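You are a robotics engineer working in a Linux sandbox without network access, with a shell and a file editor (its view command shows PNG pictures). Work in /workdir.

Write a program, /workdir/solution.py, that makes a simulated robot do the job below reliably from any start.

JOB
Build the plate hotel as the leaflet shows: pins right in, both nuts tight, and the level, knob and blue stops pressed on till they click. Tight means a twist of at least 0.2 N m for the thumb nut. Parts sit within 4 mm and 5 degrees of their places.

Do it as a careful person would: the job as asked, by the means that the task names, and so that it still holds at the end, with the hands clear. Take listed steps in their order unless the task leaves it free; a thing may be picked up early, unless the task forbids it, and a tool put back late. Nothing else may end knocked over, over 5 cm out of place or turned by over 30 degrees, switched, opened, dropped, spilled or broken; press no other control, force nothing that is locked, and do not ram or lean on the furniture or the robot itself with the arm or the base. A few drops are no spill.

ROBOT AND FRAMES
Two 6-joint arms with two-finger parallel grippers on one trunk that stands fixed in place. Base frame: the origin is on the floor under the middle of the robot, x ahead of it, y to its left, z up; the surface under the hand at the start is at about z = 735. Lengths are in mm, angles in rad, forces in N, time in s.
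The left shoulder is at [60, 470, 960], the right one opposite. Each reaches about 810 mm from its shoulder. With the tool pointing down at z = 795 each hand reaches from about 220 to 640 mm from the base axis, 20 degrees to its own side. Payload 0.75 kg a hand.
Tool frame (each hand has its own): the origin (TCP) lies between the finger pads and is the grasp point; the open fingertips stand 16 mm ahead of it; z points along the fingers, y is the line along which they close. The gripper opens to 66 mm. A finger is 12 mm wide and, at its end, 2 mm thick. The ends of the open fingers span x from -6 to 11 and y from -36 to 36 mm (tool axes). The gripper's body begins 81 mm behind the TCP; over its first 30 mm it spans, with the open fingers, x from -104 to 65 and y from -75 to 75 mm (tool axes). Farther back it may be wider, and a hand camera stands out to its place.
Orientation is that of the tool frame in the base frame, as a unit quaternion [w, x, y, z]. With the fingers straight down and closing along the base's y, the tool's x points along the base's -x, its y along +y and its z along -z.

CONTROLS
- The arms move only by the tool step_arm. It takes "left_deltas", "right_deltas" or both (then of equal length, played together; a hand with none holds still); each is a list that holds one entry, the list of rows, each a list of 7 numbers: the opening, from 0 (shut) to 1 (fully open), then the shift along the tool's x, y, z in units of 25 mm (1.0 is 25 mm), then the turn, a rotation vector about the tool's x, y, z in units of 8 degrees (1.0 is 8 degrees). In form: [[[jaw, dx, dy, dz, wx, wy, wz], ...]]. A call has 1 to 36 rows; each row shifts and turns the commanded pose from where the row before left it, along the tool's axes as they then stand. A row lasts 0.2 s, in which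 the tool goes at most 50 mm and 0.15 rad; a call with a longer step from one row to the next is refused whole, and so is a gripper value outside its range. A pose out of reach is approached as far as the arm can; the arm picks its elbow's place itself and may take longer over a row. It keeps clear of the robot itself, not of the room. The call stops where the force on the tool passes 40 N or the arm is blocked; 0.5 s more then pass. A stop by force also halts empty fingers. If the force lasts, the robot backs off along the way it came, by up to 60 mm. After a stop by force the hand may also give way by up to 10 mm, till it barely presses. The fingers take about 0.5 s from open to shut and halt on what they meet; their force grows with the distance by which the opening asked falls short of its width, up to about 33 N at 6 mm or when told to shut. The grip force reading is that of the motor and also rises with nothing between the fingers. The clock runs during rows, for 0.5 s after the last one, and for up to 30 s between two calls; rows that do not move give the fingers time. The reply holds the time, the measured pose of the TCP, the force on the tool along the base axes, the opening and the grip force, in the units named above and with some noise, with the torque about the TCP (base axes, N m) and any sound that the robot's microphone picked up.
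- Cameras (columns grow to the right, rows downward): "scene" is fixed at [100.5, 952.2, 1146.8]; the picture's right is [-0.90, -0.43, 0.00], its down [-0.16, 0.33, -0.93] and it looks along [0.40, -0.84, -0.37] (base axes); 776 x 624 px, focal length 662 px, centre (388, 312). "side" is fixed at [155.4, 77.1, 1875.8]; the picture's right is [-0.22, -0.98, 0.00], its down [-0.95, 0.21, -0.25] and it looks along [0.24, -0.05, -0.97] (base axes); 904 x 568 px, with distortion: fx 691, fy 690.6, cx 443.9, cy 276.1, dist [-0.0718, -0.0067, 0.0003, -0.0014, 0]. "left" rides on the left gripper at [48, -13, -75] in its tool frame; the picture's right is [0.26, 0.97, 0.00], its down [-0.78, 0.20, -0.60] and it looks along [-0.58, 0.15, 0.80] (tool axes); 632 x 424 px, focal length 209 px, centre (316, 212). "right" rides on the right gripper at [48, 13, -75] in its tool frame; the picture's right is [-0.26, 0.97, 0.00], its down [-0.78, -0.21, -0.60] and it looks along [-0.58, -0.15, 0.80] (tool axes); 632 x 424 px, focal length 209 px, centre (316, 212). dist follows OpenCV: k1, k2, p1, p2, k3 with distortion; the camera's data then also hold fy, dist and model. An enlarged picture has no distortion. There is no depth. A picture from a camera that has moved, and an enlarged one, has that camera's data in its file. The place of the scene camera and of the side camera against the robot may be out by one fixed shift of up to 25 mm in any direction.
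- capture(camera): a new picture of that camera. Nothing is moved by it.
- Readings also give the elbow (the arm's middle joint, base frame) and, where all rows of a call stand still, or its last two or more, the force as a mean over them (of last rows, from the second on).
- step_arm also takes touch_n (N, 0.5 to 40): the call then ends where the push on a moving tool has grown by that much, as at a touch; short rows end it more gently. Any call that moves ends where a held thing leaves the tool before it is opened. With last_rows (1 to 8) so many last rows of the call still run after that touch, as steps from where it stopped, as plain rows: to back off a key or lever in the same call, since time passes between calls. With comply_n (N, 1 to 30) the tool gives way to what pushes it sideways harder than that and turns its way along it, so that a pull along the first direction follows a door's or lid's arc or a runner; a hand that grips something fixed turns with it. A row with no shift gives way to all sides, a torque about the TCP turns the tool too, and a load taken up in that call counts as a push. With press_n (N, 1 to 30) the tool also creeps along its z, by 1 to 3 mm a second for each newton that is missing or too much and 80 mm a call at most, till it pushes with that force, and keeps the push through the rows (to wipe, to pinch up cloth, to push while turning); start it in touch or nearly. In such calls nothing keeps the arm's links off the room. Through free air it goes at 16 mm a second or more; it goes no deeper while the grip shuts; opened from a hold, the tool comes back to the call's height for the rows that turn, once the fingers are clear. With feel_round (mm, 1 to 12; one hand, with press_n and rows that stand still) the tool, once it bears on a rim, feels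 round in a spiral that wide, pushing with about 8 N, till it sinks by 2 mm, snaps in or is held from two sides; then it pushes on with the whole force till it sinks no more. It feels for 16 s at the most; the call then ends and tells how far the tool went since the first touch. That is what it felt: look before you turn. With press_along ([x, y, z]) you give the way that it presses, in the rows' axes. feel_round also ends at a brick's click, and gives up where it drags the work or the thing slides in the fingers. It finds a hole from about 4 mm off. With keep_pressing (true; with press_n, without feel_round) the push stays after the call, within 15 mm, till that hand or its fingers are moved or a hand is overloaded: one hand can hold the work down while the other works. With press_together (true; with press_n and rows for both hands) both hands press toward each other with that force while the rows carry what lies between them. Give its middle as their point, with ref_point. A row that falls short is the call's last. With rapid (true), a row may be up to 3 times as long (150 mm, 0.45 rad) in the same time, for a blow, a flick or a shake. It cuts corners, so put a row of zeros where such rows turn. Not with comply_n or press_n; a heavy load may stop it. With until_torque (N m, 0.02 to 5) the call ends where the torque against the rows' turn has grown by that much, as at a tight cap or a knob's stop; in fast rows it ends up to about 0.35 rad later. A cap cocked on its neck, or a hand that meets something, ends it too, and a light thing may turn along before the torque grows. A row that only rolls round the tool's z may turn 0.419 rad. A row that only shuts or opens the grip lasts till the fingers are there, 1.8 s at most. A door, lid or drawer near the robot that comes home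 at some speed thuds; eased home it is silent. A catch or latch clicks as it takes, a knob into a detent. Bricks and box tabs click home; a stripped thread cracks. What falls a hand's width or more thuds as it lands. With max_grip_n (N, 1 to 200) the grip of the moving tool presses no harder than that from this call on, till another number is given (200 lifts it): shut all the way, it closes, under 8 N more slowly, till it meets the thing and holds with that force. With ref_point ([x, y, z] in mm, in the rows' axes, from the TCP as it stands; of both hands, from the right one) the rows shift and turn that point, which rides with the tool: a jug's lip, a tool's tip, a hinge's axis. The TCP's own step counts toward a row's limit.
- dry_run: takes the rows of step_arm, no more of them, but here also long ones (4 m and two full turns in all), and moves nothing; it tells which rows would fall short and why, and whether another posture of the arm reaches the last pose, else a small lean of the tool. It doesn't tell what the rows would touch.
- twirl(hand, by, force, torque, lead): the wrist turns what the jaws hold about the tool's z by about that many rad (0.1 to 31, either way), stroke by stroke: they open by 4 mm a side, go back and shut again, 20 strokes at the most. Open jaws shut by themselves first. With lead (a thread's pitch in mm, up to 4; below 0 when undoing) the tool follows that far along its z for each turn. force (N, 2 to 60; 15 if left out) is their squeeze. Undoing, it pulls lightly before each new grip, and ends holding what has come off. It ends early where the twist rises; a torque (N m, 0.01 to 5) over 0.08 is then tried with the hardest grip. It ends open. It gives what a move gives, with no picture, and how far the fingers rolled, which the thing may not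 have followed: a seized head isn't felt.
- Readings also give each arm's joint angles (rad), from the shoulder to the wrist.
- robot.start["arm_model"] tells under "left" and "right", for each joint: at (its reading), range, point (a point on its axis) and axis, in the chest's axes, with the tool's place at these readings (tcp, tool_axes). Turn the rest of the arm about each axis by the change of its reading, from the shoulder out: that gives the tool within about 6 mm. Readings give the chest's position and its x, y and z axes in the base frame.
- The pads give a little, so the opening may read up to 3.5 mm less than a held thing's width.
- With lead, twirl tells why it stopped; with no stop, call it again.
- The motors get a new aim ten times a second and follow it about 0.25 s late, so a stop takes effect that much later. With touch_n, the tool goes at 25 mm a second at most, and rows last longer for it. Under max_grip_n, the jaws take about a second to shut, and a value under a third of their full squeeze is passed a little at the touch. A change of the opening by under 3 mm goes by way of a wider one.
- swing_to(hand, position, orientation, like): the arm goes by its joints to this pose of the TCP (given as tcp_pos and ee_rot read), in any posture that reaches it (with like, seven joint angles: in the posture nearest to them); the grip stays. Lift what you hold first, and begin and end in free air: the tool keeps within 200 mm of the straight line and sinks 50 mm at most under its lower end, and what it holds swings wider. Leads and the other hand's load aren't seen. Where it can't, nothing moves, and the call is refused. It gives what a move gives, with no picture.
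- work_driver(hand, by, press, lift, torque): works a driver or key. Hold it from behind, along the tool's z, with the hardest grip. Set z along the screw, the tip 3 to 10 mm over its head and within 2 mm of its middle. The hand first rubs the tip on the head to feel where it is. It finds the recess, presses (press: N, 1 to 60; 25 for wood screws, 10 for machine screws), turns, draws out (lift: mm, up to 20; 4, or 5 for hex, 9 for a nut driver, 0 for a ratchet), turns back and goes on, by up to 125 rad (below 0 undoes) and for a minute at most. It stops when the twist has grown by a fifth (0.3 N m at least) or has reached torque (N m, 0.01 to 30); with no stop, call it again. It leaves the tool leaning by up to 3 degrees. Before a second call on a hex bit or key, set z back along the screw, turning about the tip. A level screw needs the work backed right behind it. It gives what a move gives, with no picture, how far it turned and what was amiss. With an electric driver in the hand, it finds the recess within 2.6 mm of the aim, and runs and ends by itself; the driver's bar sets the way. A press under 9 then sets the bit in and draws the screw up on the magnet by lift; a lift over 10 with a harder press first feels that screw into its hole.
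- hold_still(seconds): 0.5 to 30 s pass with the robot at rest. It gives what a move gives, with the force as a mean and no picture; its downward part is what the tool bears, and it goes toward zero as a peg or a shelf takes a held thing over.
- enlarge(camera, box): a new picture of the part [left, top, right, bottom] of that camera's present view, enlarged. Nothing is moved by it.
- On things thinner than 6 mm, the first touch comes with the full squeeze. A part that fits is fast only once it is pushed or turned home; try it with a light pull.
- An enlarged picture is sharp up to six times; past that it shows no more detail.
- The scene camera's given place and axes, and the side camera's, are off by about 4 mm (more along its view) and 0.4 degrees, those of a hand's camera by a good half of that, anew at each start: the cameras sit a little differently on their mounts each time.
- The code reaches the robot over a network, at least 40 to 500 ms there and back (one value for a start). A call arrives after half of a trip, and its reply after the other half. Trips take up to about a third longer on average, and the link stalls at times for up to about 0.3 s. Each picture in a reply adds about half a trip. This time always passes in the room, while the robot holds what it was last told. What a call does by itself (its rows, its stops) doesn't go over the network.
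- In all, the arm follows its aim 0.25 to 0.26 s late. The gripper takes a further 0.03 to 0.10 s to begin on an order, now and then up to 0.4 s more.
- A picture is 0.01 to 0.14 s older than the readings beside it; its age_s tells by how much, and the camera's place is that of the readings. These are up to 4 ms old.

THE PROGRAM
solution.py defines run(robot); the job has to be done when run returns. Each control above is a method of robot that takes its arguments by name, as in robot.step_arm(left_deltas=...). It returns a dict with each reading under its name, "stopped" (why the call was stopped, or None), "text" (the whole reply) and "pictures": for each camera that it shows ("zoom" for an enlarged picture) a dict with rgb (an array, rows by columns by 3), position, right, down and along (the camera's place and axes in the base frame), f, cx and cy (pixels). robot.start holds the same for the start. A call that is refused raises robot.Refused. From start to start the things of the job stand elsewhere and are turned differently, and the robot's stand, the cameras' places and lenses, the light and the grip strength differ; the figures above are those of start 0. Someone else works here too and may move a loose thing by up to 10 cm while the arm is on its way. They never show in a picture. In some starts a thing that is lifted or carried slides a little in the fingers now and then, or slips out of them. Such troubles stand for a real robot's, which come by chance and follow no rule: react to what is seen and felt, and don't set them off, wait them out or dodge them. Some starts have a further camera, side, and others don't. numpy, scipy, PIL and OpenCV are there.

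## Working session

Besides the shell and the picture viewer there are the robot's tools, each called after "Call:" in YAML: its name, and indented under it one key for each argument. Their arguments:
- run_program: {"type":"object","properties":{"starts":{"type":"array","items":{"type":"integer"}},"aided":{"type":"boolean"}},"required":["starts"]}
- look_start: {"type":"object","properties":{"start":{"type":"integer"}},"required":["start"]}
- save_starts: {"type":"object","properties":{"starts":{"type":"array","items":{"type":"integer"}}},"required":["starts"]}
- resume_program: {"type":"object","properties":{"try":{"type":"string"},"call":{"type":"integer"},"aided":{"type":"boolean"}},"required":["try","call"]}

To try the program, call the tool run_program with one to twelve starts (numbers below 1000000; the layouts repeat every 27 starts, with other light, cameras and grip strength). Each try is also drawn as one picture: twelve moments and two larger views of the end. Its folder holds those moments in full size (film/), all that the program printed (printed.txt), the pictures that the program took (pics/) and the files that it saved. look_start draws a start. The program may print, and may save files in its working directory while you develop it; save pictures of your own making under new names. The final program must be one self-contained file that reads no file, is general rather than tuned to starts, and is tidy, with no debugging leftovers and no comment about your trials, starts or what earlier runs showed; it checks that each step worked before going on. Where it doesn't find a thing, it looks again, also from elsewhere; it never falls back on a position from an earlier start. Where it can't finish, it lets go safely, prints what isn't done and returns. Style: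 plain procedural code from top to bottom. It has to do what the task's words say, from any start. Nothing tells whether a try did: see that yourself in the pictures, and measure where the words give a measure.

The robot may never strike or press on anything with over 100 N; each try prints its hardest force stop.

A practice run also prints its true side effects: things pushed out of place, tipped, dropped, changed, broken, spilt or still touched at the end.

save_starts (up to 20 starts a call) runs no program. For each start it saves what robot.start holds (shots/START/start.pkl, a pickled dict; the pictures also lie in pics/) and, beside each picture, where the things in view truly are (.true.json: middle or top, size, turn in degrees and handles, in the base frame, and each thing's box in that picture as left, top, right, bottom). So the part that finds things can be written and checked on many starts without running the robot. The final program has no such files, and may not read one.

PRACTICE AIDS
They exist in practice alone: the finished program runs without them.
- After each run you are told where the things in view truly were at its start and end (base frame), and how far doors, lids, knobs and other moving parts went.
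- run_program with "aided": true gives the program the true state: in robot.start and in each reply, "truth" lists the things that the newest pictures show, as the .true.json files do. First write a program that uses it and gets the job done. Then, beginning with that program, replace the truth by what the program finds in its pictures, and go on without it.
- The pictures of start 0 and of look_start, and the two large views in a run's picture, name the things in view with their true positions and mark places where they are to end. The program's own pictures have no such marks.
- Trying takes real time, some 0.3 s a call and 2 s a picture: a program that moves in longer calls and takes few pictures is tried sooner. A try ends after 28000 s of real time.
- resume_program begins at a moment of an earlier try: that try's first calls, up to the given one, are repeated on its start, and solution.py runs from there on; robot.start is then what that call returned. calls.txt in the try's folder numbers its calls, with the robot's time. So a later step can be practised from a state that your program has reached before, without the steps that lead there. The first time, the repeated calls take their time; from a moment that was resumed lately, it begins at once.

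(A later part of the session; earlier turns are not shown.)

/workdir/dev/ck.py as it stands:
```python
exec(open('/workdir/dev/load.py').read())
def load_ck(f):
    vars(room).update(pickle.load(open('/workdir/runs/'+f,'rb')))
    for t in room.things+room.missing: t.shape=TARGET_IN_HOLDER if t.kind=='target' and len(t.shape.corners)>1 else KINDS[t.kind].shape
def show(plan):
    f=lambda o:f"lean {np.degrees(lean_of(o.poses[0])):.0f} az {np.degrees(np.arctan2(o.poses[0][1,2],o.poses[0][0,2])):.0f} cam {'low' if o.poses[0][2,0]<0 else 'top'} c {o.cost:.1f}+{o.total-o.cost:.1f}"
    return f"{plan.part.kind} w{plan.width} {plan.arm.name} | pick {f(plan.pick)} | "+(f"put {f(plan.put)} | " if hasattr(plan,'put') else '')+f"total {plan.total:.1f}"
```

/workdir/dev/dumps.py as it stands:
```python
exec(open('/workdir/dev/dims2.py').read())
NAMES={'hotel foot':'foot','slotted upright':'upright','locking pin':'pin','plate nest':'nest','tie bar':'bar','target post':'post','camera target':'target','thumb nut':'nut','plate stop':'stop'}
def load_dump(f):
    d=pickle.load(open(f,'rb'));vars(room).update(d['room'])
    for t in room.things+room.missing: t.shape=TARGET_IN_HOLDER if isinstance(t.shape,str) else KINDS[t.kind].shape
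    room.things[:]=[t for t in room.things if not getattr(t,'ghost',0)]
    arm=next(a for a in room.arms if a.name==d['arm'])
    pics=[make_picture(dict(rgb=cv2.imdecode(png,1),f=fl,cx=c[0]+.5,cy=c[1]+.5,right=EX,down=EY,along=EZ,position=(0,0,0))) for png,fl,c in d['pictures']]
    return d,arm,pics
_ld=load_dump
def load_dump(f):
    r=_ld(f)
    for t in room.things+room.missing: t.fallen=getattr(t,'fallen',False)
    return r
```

```bash
cd /workdir; cat src/a_base.py src/c_parts.py src/h_look.py
```

```text
"""Builds the plate hotel.

The hand cameras fit edge models of the parts to their pictures. Every grip and
every fit is planned against a model of the room, steered by those pictures and
checked before the next one begins. Lengths are in mm, angles in rad.
"""
import functools
import itertools
from types import SimpleNamespace as Record

import cv2
import numpy as np
from numpy import cos, pi, radians, sin
from numpy.linalg import inv, norm
from scipy.spatial import ConvexHull
from scipy.spatial.transform import Rotation

cv2.setNumThreads(1)
EX, EY, EZ = np.eye(3)


# ---------------------------------------------------------------- poses

def rot_x(a):
    return np.array([[1, 0, 0], [0, cos(a), -sin(a)], [0, sin(a), cos(a)]])


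def rot_y(a):
    return np.array([[cos(a), 0, sin(a)], [0, 1, 0], [-sin(a), 0, cos(a)]])


def rot_z(a):
    return np.array([[cos(a), -sin(a), 0], [sin(a), cos(a), 0], [0, 0, 1]])


def turn(vector):
    return cv2.Rodrigues(np.array(vector, float))[0]


def turn_vector(R):
    return Rotation.from_matrix(R[:3, :3]).as_rotvec()


def pose(R=np.eye(3), p=(0, 0, 0)):
    T = np.eye(4)
    T[:3, :3] = R
    T[:3, 3] = p
    return T


def shift(x, y=None, z=None):
    return pose(p=x if y is None else (x, y, z))


def twist_pose(d):
    return pose(turn(d[3:]), d[:3])


def screw_pose(d):
    """The pose that a steady motion by the twist d ends in."""
    return np.linalg.matrix_power(twist_pose(d / 64), 64)


def twist_of(T):
    return np.r_[T[:3, 3], turn_vector(T)]


def apply(T, points):
    return np.asarray(points, float) @ T[:3, :3].T + T[:3, 3]


def blend(A, B, t):
    return pose(A[:3, :3] @ turn(t * turn_vector(A[:3, :3].T @ B[:3, :3])),
                A[:3, 3] + t * (B[:3, 3] - A[:3, 3]))


def unit(v):
    return v / np.maximum(norm(v, axis=-1, keepdims=True), 1e-12)


def ramp(value, lo, hi):
    return np.clip((value - lo) / (hi - lo), 0, 1).astype(np.float32)


def yaw_of(T):
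    return np.arctan2(T[1, 0], T[0, 0])


# ---------------------------------------------------------------- the kit and the robot's body

TABLE = 735.0
BOTH = (-1, 1)
PAD = np.array([2.8, 0, 11.0])


def peg(centre, r, lo, hi, axis="z"):
    return lathe(axis, centre, [(r, lo), (r, hi - 1.8), (r - 1, hi)])


def foot_solids():
    solids = [box(-165, 165, -100, 100, 0, 14, 4), lathe("z", (-135.3, -59.8), [(16.7, 14), (16.7, 20)]),
              hole("z", (-135.3, -59.8), 13.4, 20, 1)]
    end_wall = (31.3, 14), (31.3, 54), (27.2, 54), (25.5, 51), (25.5, 14)
    long_wall = (14, 14), (14, 54), (9.3, 54), (7.6, 51), (7.6, 14)
    for x, s in itertools.product((-60, 60), BOTH):
        solids += [prism("y", [(x + s * a, z) for a, z in end_wall], 61.8, 89.8),
                   prism("x", [(75.8 + s * a, z) for a, z in long_wall], x - 25.5, x + 25.5),
                   hole("y", (x, 34), 3.5, 75.8 + s * 14, s)]
    for s in BOTH:
        solids.append(box(138 + s * 18, 138 + s * 15.4, -74.8, -44.8, 14, 30))
        solids += [box(138 + s * 15.4, 138 + s * 2.9, -59.8 + t * 15, -59.8 + t * 12.4, 14, 30) for t in BOTH]
    return solids


def upright_solids():
    solids = [box(-25, 25, -6.9, 6.9, 0, 75.7), box(-9, 9, -6.9, 6.9, 115.8, 146.2),
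              box(-9, 9, -6.9, 6.9, 172.3, 185.2), peg((0, 0), 2.9, 185.2, 208)]
    for s in BOTH:
        solids += [box(s * 9, s * 25, -6.9, 6.9, 75.7, 185.2), hole("y", (0, 20), 3.4, s * 6.9, s)]
    for top in (71.7, 142):
        solids.append(box(-19.7, 19.7, -16.4, -13.6, top - 20.3, top))
        solids += [box(s * 16.7, s * 19.7, -13.6, -6.9, top - 20.3, top) for s in BOTH]
    return solids


def nest_solids():
    solids = [box(-15, 15, -85.5, 85.5, 21.8, 29.8), box(-24, 24, -85.5, -81.7, 0, 21.8),
              box(-15, 15, 80.3, 85.5, 0, 21.8), peg((0, -74.6), 2.9, 29.8, 40)]
    for s, (outer, inner) in itertools.product(BOTH, ((-63.2, -44), (73.6, 54.4))):
        solids += [box(s * 15, s * 47, outer, inner, 24.7, 29.4), box(s * 44.6, s * 47, outer, inner, 29.4, 37.1),
                   box(s * 28, s * 44.6, outer, outer - 2.4 * np.sign(outer), 29.4, 37.1)]
    return solids


def bar_solids():
    return [box(-85, 85, -13, 13, 0, 10), peg((0, 0), 4, 10, 22)] + [hole("z", (x, 0), 4, 10, 1) for x in (-60, 60)]


def pin_solids():
    a = np.arange(6) * pi / 3
    return [prism("y", np.c_[cos(a), sin(a)] * 9.2, -30, 0, 1.5), peg((0, 0), 2.9, 0, 29, "y")]


def post_solids():
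    wall = (6.4, 43.7), (6.4, 58), (4.1, 58), (2.5, 56.4), (2.5, 43.7)
    return ([box(-15, 15, -12, 12, 0, 40, 1.5), box(-26.6, 26.6, -6.4, 6.4, 40, 43.7, 1.5)]
            + [prism("x", [(s * a, z) for a, z in wall], -26.6, 26.6, 1.5) for s in BOTH]
            + [box(s * 25.2, s * 26.6, -2.5, 2.5, 43.7, 58, 1.5) for s in BOTH])


def finger_shape(s):
    """One finger, in the tool frame, with the gripper shut. Only its tip and its long edges show well in pictures."""
    def section(z, back, front, outer):
        return [(x, s * y, z) for x in (back, front) for y in (0.095 * (16 - z), outer)]
    knee = section(-39.5, -21.2, 19.2, 25.5)
    base = section(-47, -25, 26.5, 27) + section(-53, -26, 26, 27) + section(-59, -21.5, 21.4, 27)
    shape = make_shape([hull(section(15.7, -1.7, 7.8, 2.0) + knee, 1.0), hull(knee + base, 3.0),
                        box(-18.9, 18.9, s * 7.7, s * 26.1, -78, -59, 1.0)])
    shape.samples = shape.samples[(shape.samples[:, 2] > -30) | (np.abs(shape.samples[:, 5]) > 0.5)]
    return shape


def hand_solids():
    bracket = (-116, -106), (-104, -84), (-60, -100), (-36, -108), (-36, -130), (-72, -132)
    return [box(-31, 31, -76, 76, -95, -74), box(-36, 25, -25, 25, -135, -95), box(30, 68, -27, 27, -90, -64),
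            prism("y", bracket, -26, 26), lathe("z", (0, 0), [(40, -235), (40, -130)])]


def laid_down(shape, R):
    """The pose in which the shape, turned by R, touches the table with its bulk over the origin."""
    points = shape.samples[:, :3] @ R.T
    return pose(R, -np.r_[np.percentile(points[:, :2], (3, 97), axis=0).mean(0), points[:, 2].min()])


def make_kind(solids, rest=np.eye(4), symmetry=1, axis=EZ, tilts=(-60, 60), falls=(), **grips):
    """rest is the pose on the table, and falls are the turns by which the part may lie otherwise.

    A grip is (point, closing line, width). The fine ones fit the part; the rough ones move it
    on the table, and the spare ones do so when it has fallen.
    tilts bound the tool's lean at the seat, positive with the camera on top.
    """
    shape = make_shape(solids)
    return Record(shape=shape, rest=rest, falls=[laid_down(shape, R) for R in falls], grips=grips, tilts=radians(tilts),
                  turns=[pose(turn(axis * 2 * pi * k / symmetry)) for k in range(symmetry)])


def round_kind(solids, height, width, tilts=(-55, 55), length=18, side=90):
    return make_kind(solids, symmetry=24, tilts=tilts, falls=[rot_y(-radians(side)), rot_y(pi)],
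                     fine=[((0, 0, height), EY, width)],
                     spare=[((0, 0, length - 7.5), EY, width), ((0, 0, length / 2), EZ, length)])


HOLDER = [box(-30, 30, -14.2, 14.2, -6, -0.6, 1.5), box(-26.8, 26.8, -6.3, 6.3, -0.6, 11.5, 1.5)]
TARGET_IN_HOLDER = make_shape(HOLDER + [box(-23, 23, -2, 2, 11.5, 60, 1.5)])
FINGERS = {s: finger_shape(s) for s in BOTH}
HAND = make_shape(hand_solids())
LIMB = make_shape([lathe("z", (0, 0), [(44, -30), (44, 310)])])
KINDS = {
    "foot": make_kind(foot_solids(), fine=[((x, 75.8, 42), EY, 28) for x in (-60, 60)]
                      + [((138, -59.8, 23), EY, 30), ((138, -59.8, 23), EX, 36)]
                      + [((-135.3, -59.8, 20.5), rot_z(k * pi / 4) @ EX, 33.4) for k in range(4)]),
    "upright": make_kind(upright_solids(), pose(rot_x(-pi / 2), (0, -92.6, 6.9)),
                         fine=[((0, -2, 100), EX, 50)], tilts=(45, 100),
                         falls=[rot_y(pi / 2), rot_y(-pi / 2), rot_x(pi / 2), np.eye(3)],
                         spare=[((0, 0, z), EX, 50) for z in (65, 105)] + [((x, 0, 92), EY, 13.8) for x in (-17, 17)]),
    "pin": make_kind(pin_solids(), shift(0, 15, 8), 6, EY, (0, 50),
                     fine=[((0, -18, 1), EX, 18.4)], spare=[((0, -0.5, 0), EY, 59), ((0, 15, 0), EX, 5.8)]),
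    "bar": make_kind(bar_solids(), symmetry=2, falls=[rot_x(pi / 2), rot_x(radians(127))],
                     fine=[((x, 0, 8), EY, 26) for x in (-22, 22)], rough=[((0, 0, 17.5), EX, 8)],
                     spare=[((0, 0, 17.5), EX, 8), ((22, 0, 5), EZ, 10)]),
    "nut": round_kind([lathe("z", (0, 0), [(7.8, 0), (7.8, 6.8)]), lathe("z", (0, 0), [(13, 6.8), (13, 17), (12, 18)]),
                       hole("z", (0, 0), 3.1, 18, 1), hole("z", (0, 0), 3.1, 0, -1)], 13, 26, (-48, 0)),
    "knob": round_kind([lathe("z", (0, 0), [(10.9, 0), (10.9, 12.8)]), hole("z", (0, 0), 4.2, 0, -1),
                        lathe("z", (0, 0), [(10.9, 12.8)] + rounded(16, 17.1, 29, 0, 3.5))], 22, 32, (-55, 0), 29, 82),
    "nest": make_kind(nest_solids(), fine=[((0, y, 26), EX, 30) for y in (30, 10)], tilts=(19, 42),
                      rough=[((s * 33, y, 27), EY, 19.2) for s in BOTH for y in (-53.6, 64)],
                      falls=[rot_x(radians(181.2))], spare=[((0, y, 26), EX, 30) for y in (-15, 25)]),
    "stop": round_kind([lathe("z", (0, 0), rounded(9, 0, 18, 1, 1.7)), hole("z", (0, 0), 3.3, 0, -1)], 11.5, 18),
    "post": make_kind(post_solids(), symmetry=2,
                      fine=[((0, 0, 34), EY, 24), ((0, 0, 49), EY, 12.8)],
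                      rough=[((0, 0, 50), EX, 53.2)], spare=[((0, 0, 22), EX, 30), ((0, 0, 26), EY, 24)],
                      falls=[rot_y(radians(-73)), rot_x(pi / 2), rot_y(pi)]),
    "level": round_kind([lathe("z", (0, 0), rounded(13, 0, 18, 1.8, 1))]
                        + [hole("z", (0, 0), r, 18, 1) for r in (2.7, 11.1)], 16, 26),
    "holder": make_kind(HOLDER),
    "target": make_kind([box(-23, 23, -2, 2, 0, 60, 1.5), print_on(box(-17, 17, -2, 2, 21.2, 55.2, 1.5))],
                        shift(0, 0, 6), 2, falls=[rot_x(pi / 2)], fine=[((0, 0, 46), EY, 4)], spare=[((0, 0, 40), EX, 46)]),
    "leaflet": make_kind([box(-209, 209, 0, 3, 0, 304, 5)], pose(rot_x(radians(-29.5)), (0, 0, 2))),
    "unseen": make_kind([box(170, 900, -800, 800, TABLE, TABLE + 90, 1e3),
                         prism("y", [(620, TABLE), (750, TABLE + 320), (950, TABLE + 320), (950, TABLE)], -800, 800, 1e3)]),
    "leeway": make_kind([box(-265, 265, -200, 200, 0, 14, 1e3)]),
    "stand": make_kind([box(-300, 170, -690, 690, TABLE - 60, TABLE + 100, 1e3)]
                       + [lathe("z", (60, s * 470), [(95, TABLE + 100), (95, TABLE + 260)]) for s in BOTH]),
}
# ---------------------------------------------------------------- looking

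def shoot(arm, part=None):
    """A picture from the hand's camera, or an enlarged part of it."""
    if part is None:
        raw = listen(room.robot.capture(camera=arm.name))["pictures"][arm.name]
    else:
        raw = listen(room.robot.enlarge(camera=arm.name, box=[int(v) for v in part]))["pictures"]["zoom"]
    picture = make_picture(raw)
    miss = twist_of(inv(tool_pose(arm, arm.q)) @ picture.pose @ inv(arm.mount))
    J = jacobian(arm, arm.q) * np.array([1, 1, 1, 600, 600, 600])[:, None]
    set_joints(arm, arm.q + J.T @ np.linalg.solve(J @ J.T + 100 * np.eye(6), miss * [1, 1, 1, 600, 600, 600]))
    return picture


def frame_round(arm, points, margin):
    """The part of the camera's view that holds these points and a margin in mm."""
    X = apply(inv(place(arm.camera)), points)
    X = X[in_picture(arm.lens, X, -60)]
    if not len(X):
        return None
    uv, slack = project(arm.lens, X), margin * arm.lens.f / X[:, 2:]
    lo, hi = np.maximum((uv - slack).min(0), 0), np.minimum((uv + slack).max(0), arm.lens.size)
    half = arm.lens.size * np.clip(((hi - lo) / arm.lens.size).max(), 0.2, 1) / 2
    middle = np.clip((lo + hi) / 2, half, arm.lens.size - half)
    return None if half[0] > 0.42 * arm.lens.size[0] else [*(middle - half), *(middle + half)]


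def blockers_for(arm, thing, camera):
    """What may hide the thing from the arm's camera, as seen from there."""
    other, back = other_arm(arm), inv(camera)
    tool = camera @ inv(arm.camera.local)
    carried = tool @ inv(place(arm.tool))
    found = [(shape, back @ T, 0.8) for shape, T in finger_bodies(tool, arm.width)]
    found += [(shape, back @ T, 8) for shape, T in arm_bodies(other, other.q, other.width)]
    return found + [(t.shape, back @ (carried if rides_on(t, arm.tool) else np.eye(4)) @ place(t), 0.3)
                    for t in room.things if t is not thing and t.kind != "unseen"]


def fit_from_coarse(pictures, shape, start, Z, S, blockers, slack):
    """Fits in ever sharper pictures, as wide at first as the prior (Z, S) asks for, up to slack mm."""
    fit, bodies = Record(pose=start, cov=S, match=0.0, weakest=0.0, count=0, score=0.0, proof=0.0), [(shape, np.eye(4))]
    sharpest = max(p.f for p in pictures)
    for usable in [p for p in pictures if p.f < 0.4 * sharpest], pictures:
        edges = edges_in_view(usable, bodies, fit.pose, (), 12)
        if len(edges):
            picture = max(usable, key=lambda p: p.f)
            J = edge_geometry(picture, edges, fit.pose)[2]
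            doubt = 1.5 * np.sqrt(np.percentile(((J @ fit.cov) * J).sum(1), 80))
            first = np.clip(min(doubt, slack * np.median(norm(J[:, :3], axis=1))), 2.5, 14)
            fit = fit_pose(usable, bodies, fit.pose, S, blockers, np.geomspace(first, 1, 4 if first < 5 else 6), Z)
    return fit


def fit_noise(shape, Z, f):
    """What one fit can be off by, however many edges agree: most along the line of sight."""
    size, middle = size_of(shape), middle_of(shape)
    sight = Z[:3, :3].T @ apply(Z, middle)
    blur = 0.08 + 0.25 * norm(sight) / f
    noise = np.diag([blur ** 2] * 3 + [(2 * blur / size) ** 2] * 3)
    noise[:3, :3] += np.outer(sight, sight) * (1.5 * blur / size) ** 2
    return adjoint(shift(middle)) @ noise @ adjoint(shift(middle)).T


def fit_thing(arm, pictures, thing, slack=10, thorough=False, swings=(0,)):
    """Fits the thing to the pictures, near where it is believed to be, with the camera swung by these angles."""
    shape, blockers = thing.shape, blockers_for(arm, thing, place(arm.camera))
    Z, H = relative(thing, arm.camera)
    S = H @ room.cov @ H.T + fit_noise(shape, Z, max(p.f for p in pictures))
    fit = max((fit_from_coarse(pictures, shape, pose(turn((a, b, 0))) @ Z, Z, S, blockers, slack)
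               for a, b in itertools.product(swings, swings)), key=lambda fit: fit.score)
    widest = [p for p in pictures if p.f < 1.05 * pictures[0].f]
    for _ in range(2 * thorough):
        start = slide_to_fit(widest, shape, fit.pose, blockers, S) if fit.match < 0.92 else fit.pose
        if np.abs(apply(start, [shape.lo, shape.hi]) - apply(fit.pose, [shape.lo, shape.hi])).max() < 1:
            break
        fit = max(fit, fit_from_coarse(pictures, shape, start, Z, S, blockers, 1.2), key=lambda fit: fit.score)
    fit.H, fit.S, fit.change = H, S, twist_of(inv(Z) @ fit.pose)
    fit.surprise = fit.change @ inv(S) @ fit.change
    return fit


def observe(arm, pictures, thing):
    """Takes in where the thing is, if that is about where it is believed to be.

    While the camera's direction is little known, a large thing is sought some degrees to all sides.
    """
    H = relative(thing, arm.camera)[1][3:]
    wide = np.trace(H @ room.cov @ H.T) > 0.025 ** 2 and norm(thing.shape.hi) > 150
    fit = fit_thing(arm, pictures, thing, swings=np.linspace(-0.12, 0.12, 5) if wide else (0,))
    if fit.count >= 12 and fit.match >= 0.65 and fit.surprise <= 40:
        correct(fit.H, fit.S, fit.change, fit.cov)


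def calibrate_camera(arm, picture):
    """Finds how the camera sits on the hand, from the fingers in its picture."""
    Z, H = relative(arm.tool, arm.camera)
    S = H @ room.cov @ H.T + np.diag(np.square([0.15, 0.15, 0.2, 0.001, 0.001, 0.001]))
    fingers, widths = finger_bodies(np.eye(4), arm.width), (10, 8, 6, 4, 3, 2, 1.4, 1.4)
    fit = max((fit_pose([picture], fingers, shift(step) @ Z, S, (), widths, Z)
               for step in itertools.product((-3, 3), repeat=3)), key=lambda fit: fit.score)
    if fit.match > 0.5:
        correct(H, S, twist_of(inv(Z) @ fit.pose), fit.cov)
    arm.lens = Record(f=picture.f, centre=picture.centre, size=picture.size)


def views_of(arm, point, distance, leans, across):
    """Joint angles that put the point into the clear half of the picture, the handiest first."""
    hold = inv(arm.camera.local @ pose(rot_x(0.45)) @ shift(0, 0, distance))
    found = []
    for lean, heading, roll in itertools.product(radians(leans), range(12), range(12)):
        ray = pose(rot_z(heading * pi / 6) @ rot_y(pi - lean) @ rot_z(roll * pi / 6), point)
        q = joints_for(arm, ray @ hold) if lean > 0 or heading == 0 else None
        if q is not None:
            askew = 0 if across is None else 1 - ray[:3, 0] @ across
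            found.append((awkwardness(q) + 2 * lean + 0.15 * np.abs(q - arm.q).sum() + 6 * askew, q))
    return [q for _, q in sorted(found, key=lambda item: item[0])]


def shows_from(arm, q, thing):
    """Whether little hides the thing from the camera at these joint angles."""
    camera = true_pose(arm, q) @ arm.camera.local
    points = apply(inv(camera) @ place(thing), (skin_of(thing.shape) + middle_of(thing.shape)) / 2)
    return unhidden(points, blockers_for(arm, thing, camera)).mean() > 0.85


def go_and_view(arm, point, distance, leans=(0, 15, 30, 45), across=None, thing=None):
    """Brings the camera to where it sees the point, and the thing if one is given.

    The picture's right is along across, if that is given. Empty fingers open, to hide less.
    """
    obstacles, arm.jaw = gather(surroundings(arm)), arm.jaw if load_of(arm) else OPEN
    for q in views_of(arm, point, distance, leans, across):
        if (clearance(arm, q, max(arm.jaw, arm.width), obstacles, 30) >= 30
                and (thing is None or shows_from(arm, q, thing)) and travel(arm, q)):
            return True
    return False


def look_over(arm, points, margin):
    """The camera's whole view and, if the points fill little of it, an enlargement of them."""
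    part = frame_round(arm, points, margin)
    return [shoot(arm)] + ([] if part is None else [shoot(arm, part)])


def shoot_clear_half(arm):
    width, height = arm.lens.size
    return [shoot(arm, (left * width, 0, (left + 0.55) * width, 0.55 * height)) for left in (0, 0.45)]
```

```bash
cd /workdir; cat dev/t_pass.py; cat dev/t_fall2.py; cat dev/x_drop4.py; cat dev/harness.py
```

```text
exec(open('/workdir/dev/ck.py').read())
import sys,time
load_ck(sys.argv[1]);kind=sys.argv[2]
rs=np.random.RandomState(1)
for fi,fall in enumerate(KINDS[kind].falls):
  for rep in range(int(sys.argv[3])):
    part=things_of(kind)[0];part.fallen=True
    while True:
        part.local=pose(rot_z(rs.uniform(0,6.28)),(rs.uniform(280,600),rs.uniform(-400,400),TABLE))@fall
        if gap([body_of(part)],all_but([part]),10)>=10: break
    t=time.time();picks=best_picks(part,all_but([part]))
    print('fall',fi,centre_of(part).round(),'picks',len(picks),end=' | ')
    if kind=='upright' and fi!=2:
        foot=things_of('foot')[0]
        p=plan_next([part],[make_seat("upright", foot, (x, 75.8, 14), 40, 8) for x in (-60,)])
        print(p and show(p),round(time.time()-t,1));continue
    ps=by_cost(itertools.islice(passes_for(part),12))
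    print(len(ps),round(time.time()-t,1),[round(p.total,1) for p in ps[:4]])
    if ps:
        p=ps[0];print('    ',show(p.give),p.give.put.poses[0][:3,3].round(),'\n    ',show(p.get),np.degrees(np.arccos(p.give.grip[:3,2]@p.get.grip[:3,2])).round(),p.give.grip[:3,3].round(),p.get.grip[:3,3].round())
exec(open('/workdir/dev/dumps.py').read())
# usage: t_fall2.py kind pattern [run:call ...]
kind=sys.argv[1];only=sys.argv[3:]
INV={v:k for k,v in NAMES.items()}
for f in sorted(glob.glob(f'/workdir/runs/{sys.argv[2]}/dumps/*find_{kind}.pkl')):
    tag=f.split('/')[-3].split('start')[1]+':'+str(int(f.split('/')[-1][:4]))
    if only and tag not in only: continue
    d,arm,pics=load_dump(f);room.verbose=bool(only) and 'V' in only
    thing=next(t for t in room.missing if t.kind==kind and t.fallen)
    known=[centre_of(t) for t in room.things if t.kind==kind]
    tr=[t for t in d['truth'] if t['name']==INV[kind] and all(norm(k-t['centre'])>25 for k in known)]
    seen=[np.mean([any(in_picture(p,apply(inv(place(arm.camera)),np.add(t['centre'],o))) for p in pics) for o in itertools.product((-40,40),(-40,40),(0,))]) for t in tr]
    if 'ALL' not in os.environ and not only and max(seen+[0])==0: continue
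    t0=time.time();ok=find_in_view(arm,pics,thing,d['near'])
    msg=f'{tag:7s} r{d["near"][2]:.0f} {time.time()-t0:4.0f}s '
    if ok:
        m=centre_of(thing);t=min(tr,key=lambda t:norm(m-t['centre']),default=None)
        msg+=f'FOUND {m.round()} up {(place(thing)@inv(KINDS[kind].rest))[2,:3].round(1)} h {height_of([body_of(thing)]):.0f}'+(f' err {(m-t["centre"]).round()} tilt {t["tilt"]}' if t else ' FALSE')
    else: msg+='-- '+str([(t['centre'],t['tilt'],s) for t,s in zip(tr,seen)])
    print(re.sub(r'\. ',' ',msg) if (re:=__import__('re')) else 0,flush=True)
OVERLAYS=False;UPTO=1;LATE=0.45;KIND='upright';LEFT=[3]
_mp1=move_part
def move_part(plan):
    _drop.clear()
    if plan.part.kind==KIND and plan.seat.parent is not None and LEFT[0]>0: _drop['armed']=1;LEFT[0]-=1
    _mp1(plan);_drop.clear()
_sr=search_round
def search_round(arm,thing,point):
    _sr(arm,thing,point)
    tr=[t for t in room.robot.truth or () if t['name']=={'upright':'slotted upright','nest':'plate nest','bar':'tie bar'}.get(thing.kind)]
    LOG('TEST DROP truth',[(np.round(t['centre']),t.get('tilt')) for t in tr])
def fill(seats,_f=fill):
    return _f(seats) or (not any(t.kind==KIND for t in room.missing) and _f(seats))
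def look_for(kinds,_l=look_for):
    return False if any(t.fallen and t.kind in kinds for t in room.missing) else _l(kinds)
# ================= development harness
import pickle as _pk, time as _time, os as _os, re as _re, sys as _sys
np.set_printoptions(precision=2,suppress=True,linewidth=250)
class _Bot:
    def __init__(s,r,n=0): s.r=r;s.n=n;s.start=r.start;s.Refused=r.Refused;s.t=0;s.last=None
    def __getattr__(s,k):
        f=getattr(s.r,k)
        def g(**kw):
            if k=='step_arm': _maybe_drop(kw)
            o=f(**kw);s.truth=o.get('truth') or vars(s).get('truth');s.n+=1;s.t=o.get('clock',s.t)
            if k not in('capture','enlarge'):
                s.last=o
                extra=[l for l in o['text'].split('\n') if l.strip() and not _re.match(r'(clock|left_|right_|chest|stops so far|(left|right) joints allow)',l)]
                if o.get('stopped') or extra: LOG('   reply',[e.replace('; the commanded pose is now the measured one','')[:90] for e in extra] or o.get('stopped'))
            return o
        return g
_drop={};_rs=np.random.RandomState(int(_time.time()*1e3)%2**31)
def _maybe_drop(kw):
    """Opens the fingers for a moment at a random row of a carry, to practise what follows a drop."""
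    fr=_sys._getframe(2);names=[]
    while fr: names.append(fr.f_code.co_name);fr=fr.f_back
    if not _drop.get('armed') or not ('carry' in names or ('take' in names and 'grasp' not in names and _rs.rand()<0.12)): return
    for arm in room.arms:
        rows=kw.get(arm.name+'_deltas',[[]])[0]
        if len(rows)>4 and load_of(arm):
            k=_rs.randint(max(2,int(len(rows)*LATE)),len(rows)-1) if 'carry' in names else len(rows)-2
            for r in rows[k:k+2]: r[0]=min(1,(arm.width+7)/OPEN)
            del rows[k+3:]
            rows+=[[0.,0,0,0,0,0,0]]*min(3,36-len(rows));_drop.clear();_drop['done']=arm;LOG('TEST DROP',load_of(arm)[0].kind,'row',k,'in',[n for n in names if n in('carry','take')])
_tr0=take_reply
def take_reply(reply):
    if _drop.pop('done',None): reply['stopped']='test drop'
    return _tr0(reply)
def SHOT(tag,arm,pictures,**more):
    import copy
    shapes=[(t,t.shape) for t in room.things+room.missing]
    for t,_ in shapes: t.shape='T' if t.shape is TARGET_IN_HOLDER else None
    _os.makedirs('dumps',exist_ok=True)
    _pk.dump(dict(room={k:v for k,v in vars(room).items() if k!='robot'},arm=arm.name,truth=vars(room.robot).get('truth'),pictures=[(cv2.imencode('.png',p.rgb)[1],p.f,p.centre) for p in pictures],**more),open(f'dumps/{room.robot.n:04d}_{tag}.pkl','wb'))
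    for t,s in shapes: t.shape=s
_logf=None;_depth=[0];_ims=[]
def LOG(*a):
    global _logf
    if _logf is None: _logf=open('log.txt','a')
    print(f'[{room.robot.n} {room.robot.t:.0f}]',' '*_depth[0],*a,file=_logf,flush=True)
def CK(tag=''):
    d={k:v for k,v in vars(room).items() if k!='robot'}
    _pk.dump(d,open(f'ck_{room.robot.n}.pkl','wb'));LOG('CHECKPOINT',room.robot.n,tag)
def _wrap(name,pre=None,post=None):
    f=globals().get(name)
    if f is None: return
    def g(*a,**k):
        c=pre(*a,**k) if pre else None
        _depth[0]+=1
        try: r=f(*a,**k)
        finally: _depth[0]-=1
        if post: post(r,c,*a,**k)
        return r
    globals()[name]=g
def _draw(arm,p,things):
    im=(255*(p.rgb/255.)**0.75).astype(np.uint8).copy();c=place(arm.camera)
    for t in things:
        T=inv(c)@place(t);S=edges_in_view([p],[(t.shape,np.eye(4))],T,blockers_for(arm,t,c),7)
        if len(S):
            w=edge_equations([p],S,T,1)[2]
            for u,ww in zip(project(p,apply(T,S[:,:3])),w): cv2.circle(im,(int(u[0]*8),int(u[1]*8)),7,(0,255,0) if ww>0.4 else (255,0,0),-1,cv2.LINE_AA,3)
    return im
_seen={}
def _post_fu(r,c,arm,pictures,thing,*a,**k):
    Z=inv(c)@relative(thing,arm.camera)[0];m=middle_of(thing.shape)
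    f=_lastfits[-3:]
    LOG('see',thing.kind,r,'moved',(place(thing)[:3,:3]@(apply(Z,m)-m)).round(1),round(np.degrees(norm(turn_vector(Z))),1),'n',f[0].count,' '.join(f'{x.match:.2f}/{x.score:.0f}/{x.surprise:.0f}' for x in f));_lastfits.clear()
    n=room.robot.n
    if _seen.get('n')!=n: _seen.update(n=n,things=[])
    _seen['things'].append(thing)
    if thing.kind in DUMP:
        _os.makedirs('obs',exist_ok=True);p=pictures[-1]
        _pk.dump((cv2.imencode('.png',p.rgb)[1],p.f,p.centre,relative(thing,arm.camera)[0],[(next((k for k in KINDS if KINDS[k].shape is s),-1 if s is FINGERS[-1] else 1 if s is FINGERS[1] else None),T,m) for s,T,m in blockers_for(arm,thing,place(arm.camera))],r),open(f'obs/{thing.kind}_{n:04d}.pkl','wb'))
    if OVERLAYS:
        _os.makedirs('ov',exist_ok=True)
        cv2.imwrite(f'ov/{n:04d}.jpg',np.hstack([_draw(arm,p,_seen['things']) for p in pictures])[...,::-1],[1,88])
_lastfits=[]
def _showplan(plan):
    f=lambda o:f"lean {np.degrees(lean_of(o.poses[0])):.0f} az {np.degrees(np.arctan2(o.poses[0][1,2],o.poses[0][0,2])):.0f} cam {'low' if o.poses[0][2,0]<0 else 'top'} c {o.cost:.1f}+{o.total-o.cost:.1f}"
    return f"{plan.part.kind}@{centre_of(plan.part)[:2].round()} {plan.arm.name} -> {seat_pose(plan.seat)[:3,3].round()} | pick {f(plan.pick)} | put {f(plan.put)} | total {plan.total:.1f}"
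_cur={}
def _off():
    p=_cur.get('plan')
    return (f'off {offset_of(p).round(1)} rot {np.degrees(turn_vector(inv(seat_pose(p.seat)@p.put.symmetry)@place(p.part)@p.pick.symmetry)).round(1)} w {p.arm.width:.1f} F {np.array(room.robot.last[p.arm.name+"_force"]).round()} Mz {room.robot.last[p.arm.name+"_moment"][2]}' if p and p.part.parent is p.arm.tool and norm(offset_of(p))<100 else '')
def _post_follow(r,c,arm,path):
    a,b=true_pose(arm,path[-1]),place(arm.tool)
    LOG('follow',arm.name[0],'' if r else 'STOPPED',len(path),'miss',(b[:3,3]-a[:3,3]).round(1),_off())
    _pk.dump((arm.name,c,path,arm.q,arm.strain,room.robot.last[arm.name+'_force'],room.robot.last[arm.name+'_moment'],room.robot.t,[t.kind for t in load_of(arm)]),open('moves.pkl','ab'))
def instrument():
    _wrap('fit_thing',None,lambda r,c,*a,**k:_lastfits.append(r))
    _wrap('follow_up',lambda arm,p,t,*a,**k:relative(t,arm.camera)[0],_post_fu)
    _wrap('plan_next',lambda *a:(CK(a[0][0].kind),_time.process_time())[1],lambda r,c,*a:(LOG('PLAN',r and _showplan(r),f'{_time.process_time()-c:.1f}s'),_cur.update(plan=r)))
    _wrap('move_part',lambda p:(p.seat.parent is None and 'put_aside' in [_sys._getframe(k).f_code.co_name for k in(2,3)] and (CK('aside'),LOG('PLAN ASIDE',_showplan(p))),_cur.update(plan=p)))
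    _wrap('haul',lambda f,h:(CK('haul'),LOG('HAUL from',place(f)[:2,3].round(),np.degrees(yaw_of(place(f))).round(),[(x.point[:2].round(),len(x.path)-2,np.degrees(lean_of(x.grip)).round()) for x in h])),lambda r,c,f,h:LOG('HAULED to',place(f)[:2,3].round(),np.degrees(yaw_of(place(f))).round()))
    _wrap('play',None,lambda r,c,m,**k:len(m)>1 and LOG('play',r,[(np.array(room.robot.last[a.name+'_force']).round(),(place(a.tool)[:3,3]-true_pose(a,a.goal)[:3,3]).round(),a.width) for a,_ in m]))
    _wrap('plan_stroke',lambda n:CK('screw'),lambda r,c,n:LOG('STROKE',r.arm.name,len(r.turns),np.degrees(lean_of(r.grip))))
    _wrap('press_in_again',lambda p:(CK('again'),_cur.update(plan=getattr(p,'plan',None))))
    _wrap('follow',lambda arm,p:(arm.q,arm.aim-arm.q),_post_follow)
    for n in ('bear_on','shove','press','relax','set_jaw'): _wrap(n,None,lambda r,c,arm,*a,n=n,**k:_sys._getframe(2).f_code.co_name in('follow','relax') or LOG(n,r,f'w {arm.width:.1f}',_off()))
    for n in ('take','grasp','carry','insert','push_home','look_for','look_again','survey','screw_down','height_of_nut','give_up','press_in_again','is_done','release','pass_over'): _wrap(n,None,lambda r,c,*a,n=n,**k:LOG(n.upper(),r))
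    for n in ('travel','glide'): _wrap(n,None,lambda r,c,*a,n=n,**k:r or LOG(n,'FAILED'))
    _wrap('make_sure',None,lambda r,c,arm,t:t.fallen and LOG('MAKE_SURE',t.kind,r))
    _wrap('search_round',lambda arm,t,p:LOG('SEARCH_ROUND',t.kind,np.round(p)),lambda r,c,arm,t,p:LOG('SEARCH_ROUND done',t in room.things))
    _wrap('find_in_view',lambda arm,p,t,near=WHOLE_TABLE:t.fallen and SHOT('find_'+t.kind,arm,p,near=near),
          lambda r,c,arm,p,t,*a:(t.fallen or (r and a and a[0]!=WHOLE_TABLE)) and LOG('FOUND' if r else 'not found',t.kind,*([centre_of(t).round(),'up',(place(t)@inv(KINDS[t.kind].rest))[2,:3].round(1),'yaw',round(np.degrees(yaw_of(place(t))))] if r else [])))
    _wrap('pass_over',lambda p:(CK('pass'),LOG('PASS begins'),_cur.update(plan=None)))
    _wrap('study',None,lambda r,c,*a:LOG('study missing',[t.kind for t in room.missing]))
_s0=steps;UPTO=99
def steps():
    for k,s in enumerate(_s0()):
        if k>=UPTO: return
        yield s
_run0=run
def run(robot):
    import traceback
    instrument();bot=_Bot(robot)
    try:
        if RESUME:
            vars(room).update(_pk.load(open(RESUME,'rb')));bot.n=int(_re.findall(r'ck_(\d+)',RESUME)[0]);room.robot=bot
            for a in room.arms:
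                if not hasattr(a,'goal'):
                    sg,bd=sag_and_band(a.q);a.strain=np.clip((a.lead-np.array([0, -15.5, -7, 0, 0, 0]) / 1e3)/a.band,-1,1);a.goal=a.q;a.aim=a.q+sg+bd*a.strain
            for t in room.things+room.missing:
                t.shape=TARGET_IN_HOLDER if t.kind=='target' and len(t.shape.corners)>1 else KINDS[t.kind].shape
            q0=[a.q for a in room.arms];take_reply(robot.start)
            for a,q in zip(room.arms,q0):
                if np.abs(a.q-q).max()>0.012: LOG('RESUME DIFFERS',a.name,a.q-q);stand_easy(a)
            EXPERIMENT()
        else:
            room.robot=bot;_run0(bot)
    except SystemExit: pass
    except Exception: print(traceback.format_exc()[-900:])
    CK('end');print('calls',bot.n,'t',round(bot.t),'built',sum(t.built for t in room.things))
EXPERIMENT=lambda:build()
LATE=0;DUMP=();RESUME=None;OVERLAYS=True
```

```bash
cd /workdir; time python dev/t_pass.py 047_start133/ck_63.pkl upright 3 2>&1 | tail -30
```

```text
fall 0 [512. 295. 760.] picks 32 | upright w13.8 left | pick lean 0 az -90 cam top c 0.0+0.0 | put lean 42 az -144 cam top c 0.0+0.0 | total 1.0 0.8
fall 0 [532. 208. 760.] picks 23 | upright w13.8 left | pick lean 0 az 24 cam low c 0.0+0.0 | put lean 42 az -141 cam low c 0.0+0.0 | total 1.0 0.5
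fall 0 [465. 387. 760.] picks 33 | upright w13.8 left | pick lean 0 az 100 cam low c 0.0+0.0 | put lean 42 az -136 cam low c 0.0+0.0 | total 1.0 0.6
fall 1 [ 292. -312.  760.] picks 15 | upright w13.8 right | pick lean 0 az -16 cam top c 0.0+0.0 | put lean 42 az -79 cam low c 0.1+0.0 | total 1.1 0.6
fall 1 [462. 365. 760.] picks 31 | upright w13.8 left | pick lean 30 az -110 cam top c 0.2+0.0 | put lean 50 az 108 cam top c 0.2+0.0 | total 1.4 0.6
fall 1 [528. 338. 760.] picks 33 | upright w13.8 left | pick lean 15 az -96 cam top c 0.1+0.0 | put lean 44 az -124 cam top c 0.1+0.0 | total 1.2 0.5
fall 2 [ 472. -376.  747.] picks 18 | 0 5.6 []
fall 2 [534. 403. 747.] picks 43 | 3 5.0 [np.float64(4.4), np.float64(4.9), np.float64(6.9)]
     upright w50 left | pick lean 45 az 71 cam low c 0.5+0.0 | put lean 69 az -110 cam top c 0.1+0.0 | total 1.6 [371.  77. 947.] 
     upright w50 right | pick lean 66 az 76 cam low c 1.2+0.6 | put lean 0 az 167 cam top c 0.0+0.0 | total 2.8 135.0 [ 0. 10. 59.] [  0. -11. 102.]
fall 2 [472. 264. 747.] picks 50 | 11 5.6 [np.float64(4.4), np.float64(4.4), np.float64(4.6), np.float64(4.9)]
     upright w50 left | pick lean 45 az -80 cam low c 0.5+0.1 | put lean 69 az -92 cam top c 0.2+0.0 | total 1.7 [301.  -1. 986.] 
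     upright w50 right | pick lean 68 az 74 cam top c 1.2+0.0 | put lean 0 az 92 cam top c 0.0+0.4 | total 2.6 135.0 [ 0. 10. 59.] [  0. -11. 108.]
fall 3 [587. 243. 839.] picks 34 | upright w50 left | pick lean 52 az -75 cam top c 0.6+0.0 | put lean 53 az 0 cam top c 0.1+0.0 | total 1.2 0.1
fall 3 [ 427. -309.  839.] picks 42 | upright w50 right | pick lean 60 az 114 cam top c 0.8+0.0 | put lean 60 az 0 cam top c 0.3+0.0 | total 4.8 1.3
fall 3 [ 569. -370.  839.] picks 22 | upright w13.8 right | pick lean 52 az -35 cam low c 0.6+0.0 | put lean 54 az -34 cam top c 0.2+0.2 | total 2.0 0.6
real	0m22.620s
user	0m22.836s
sys	0m0.054s
```

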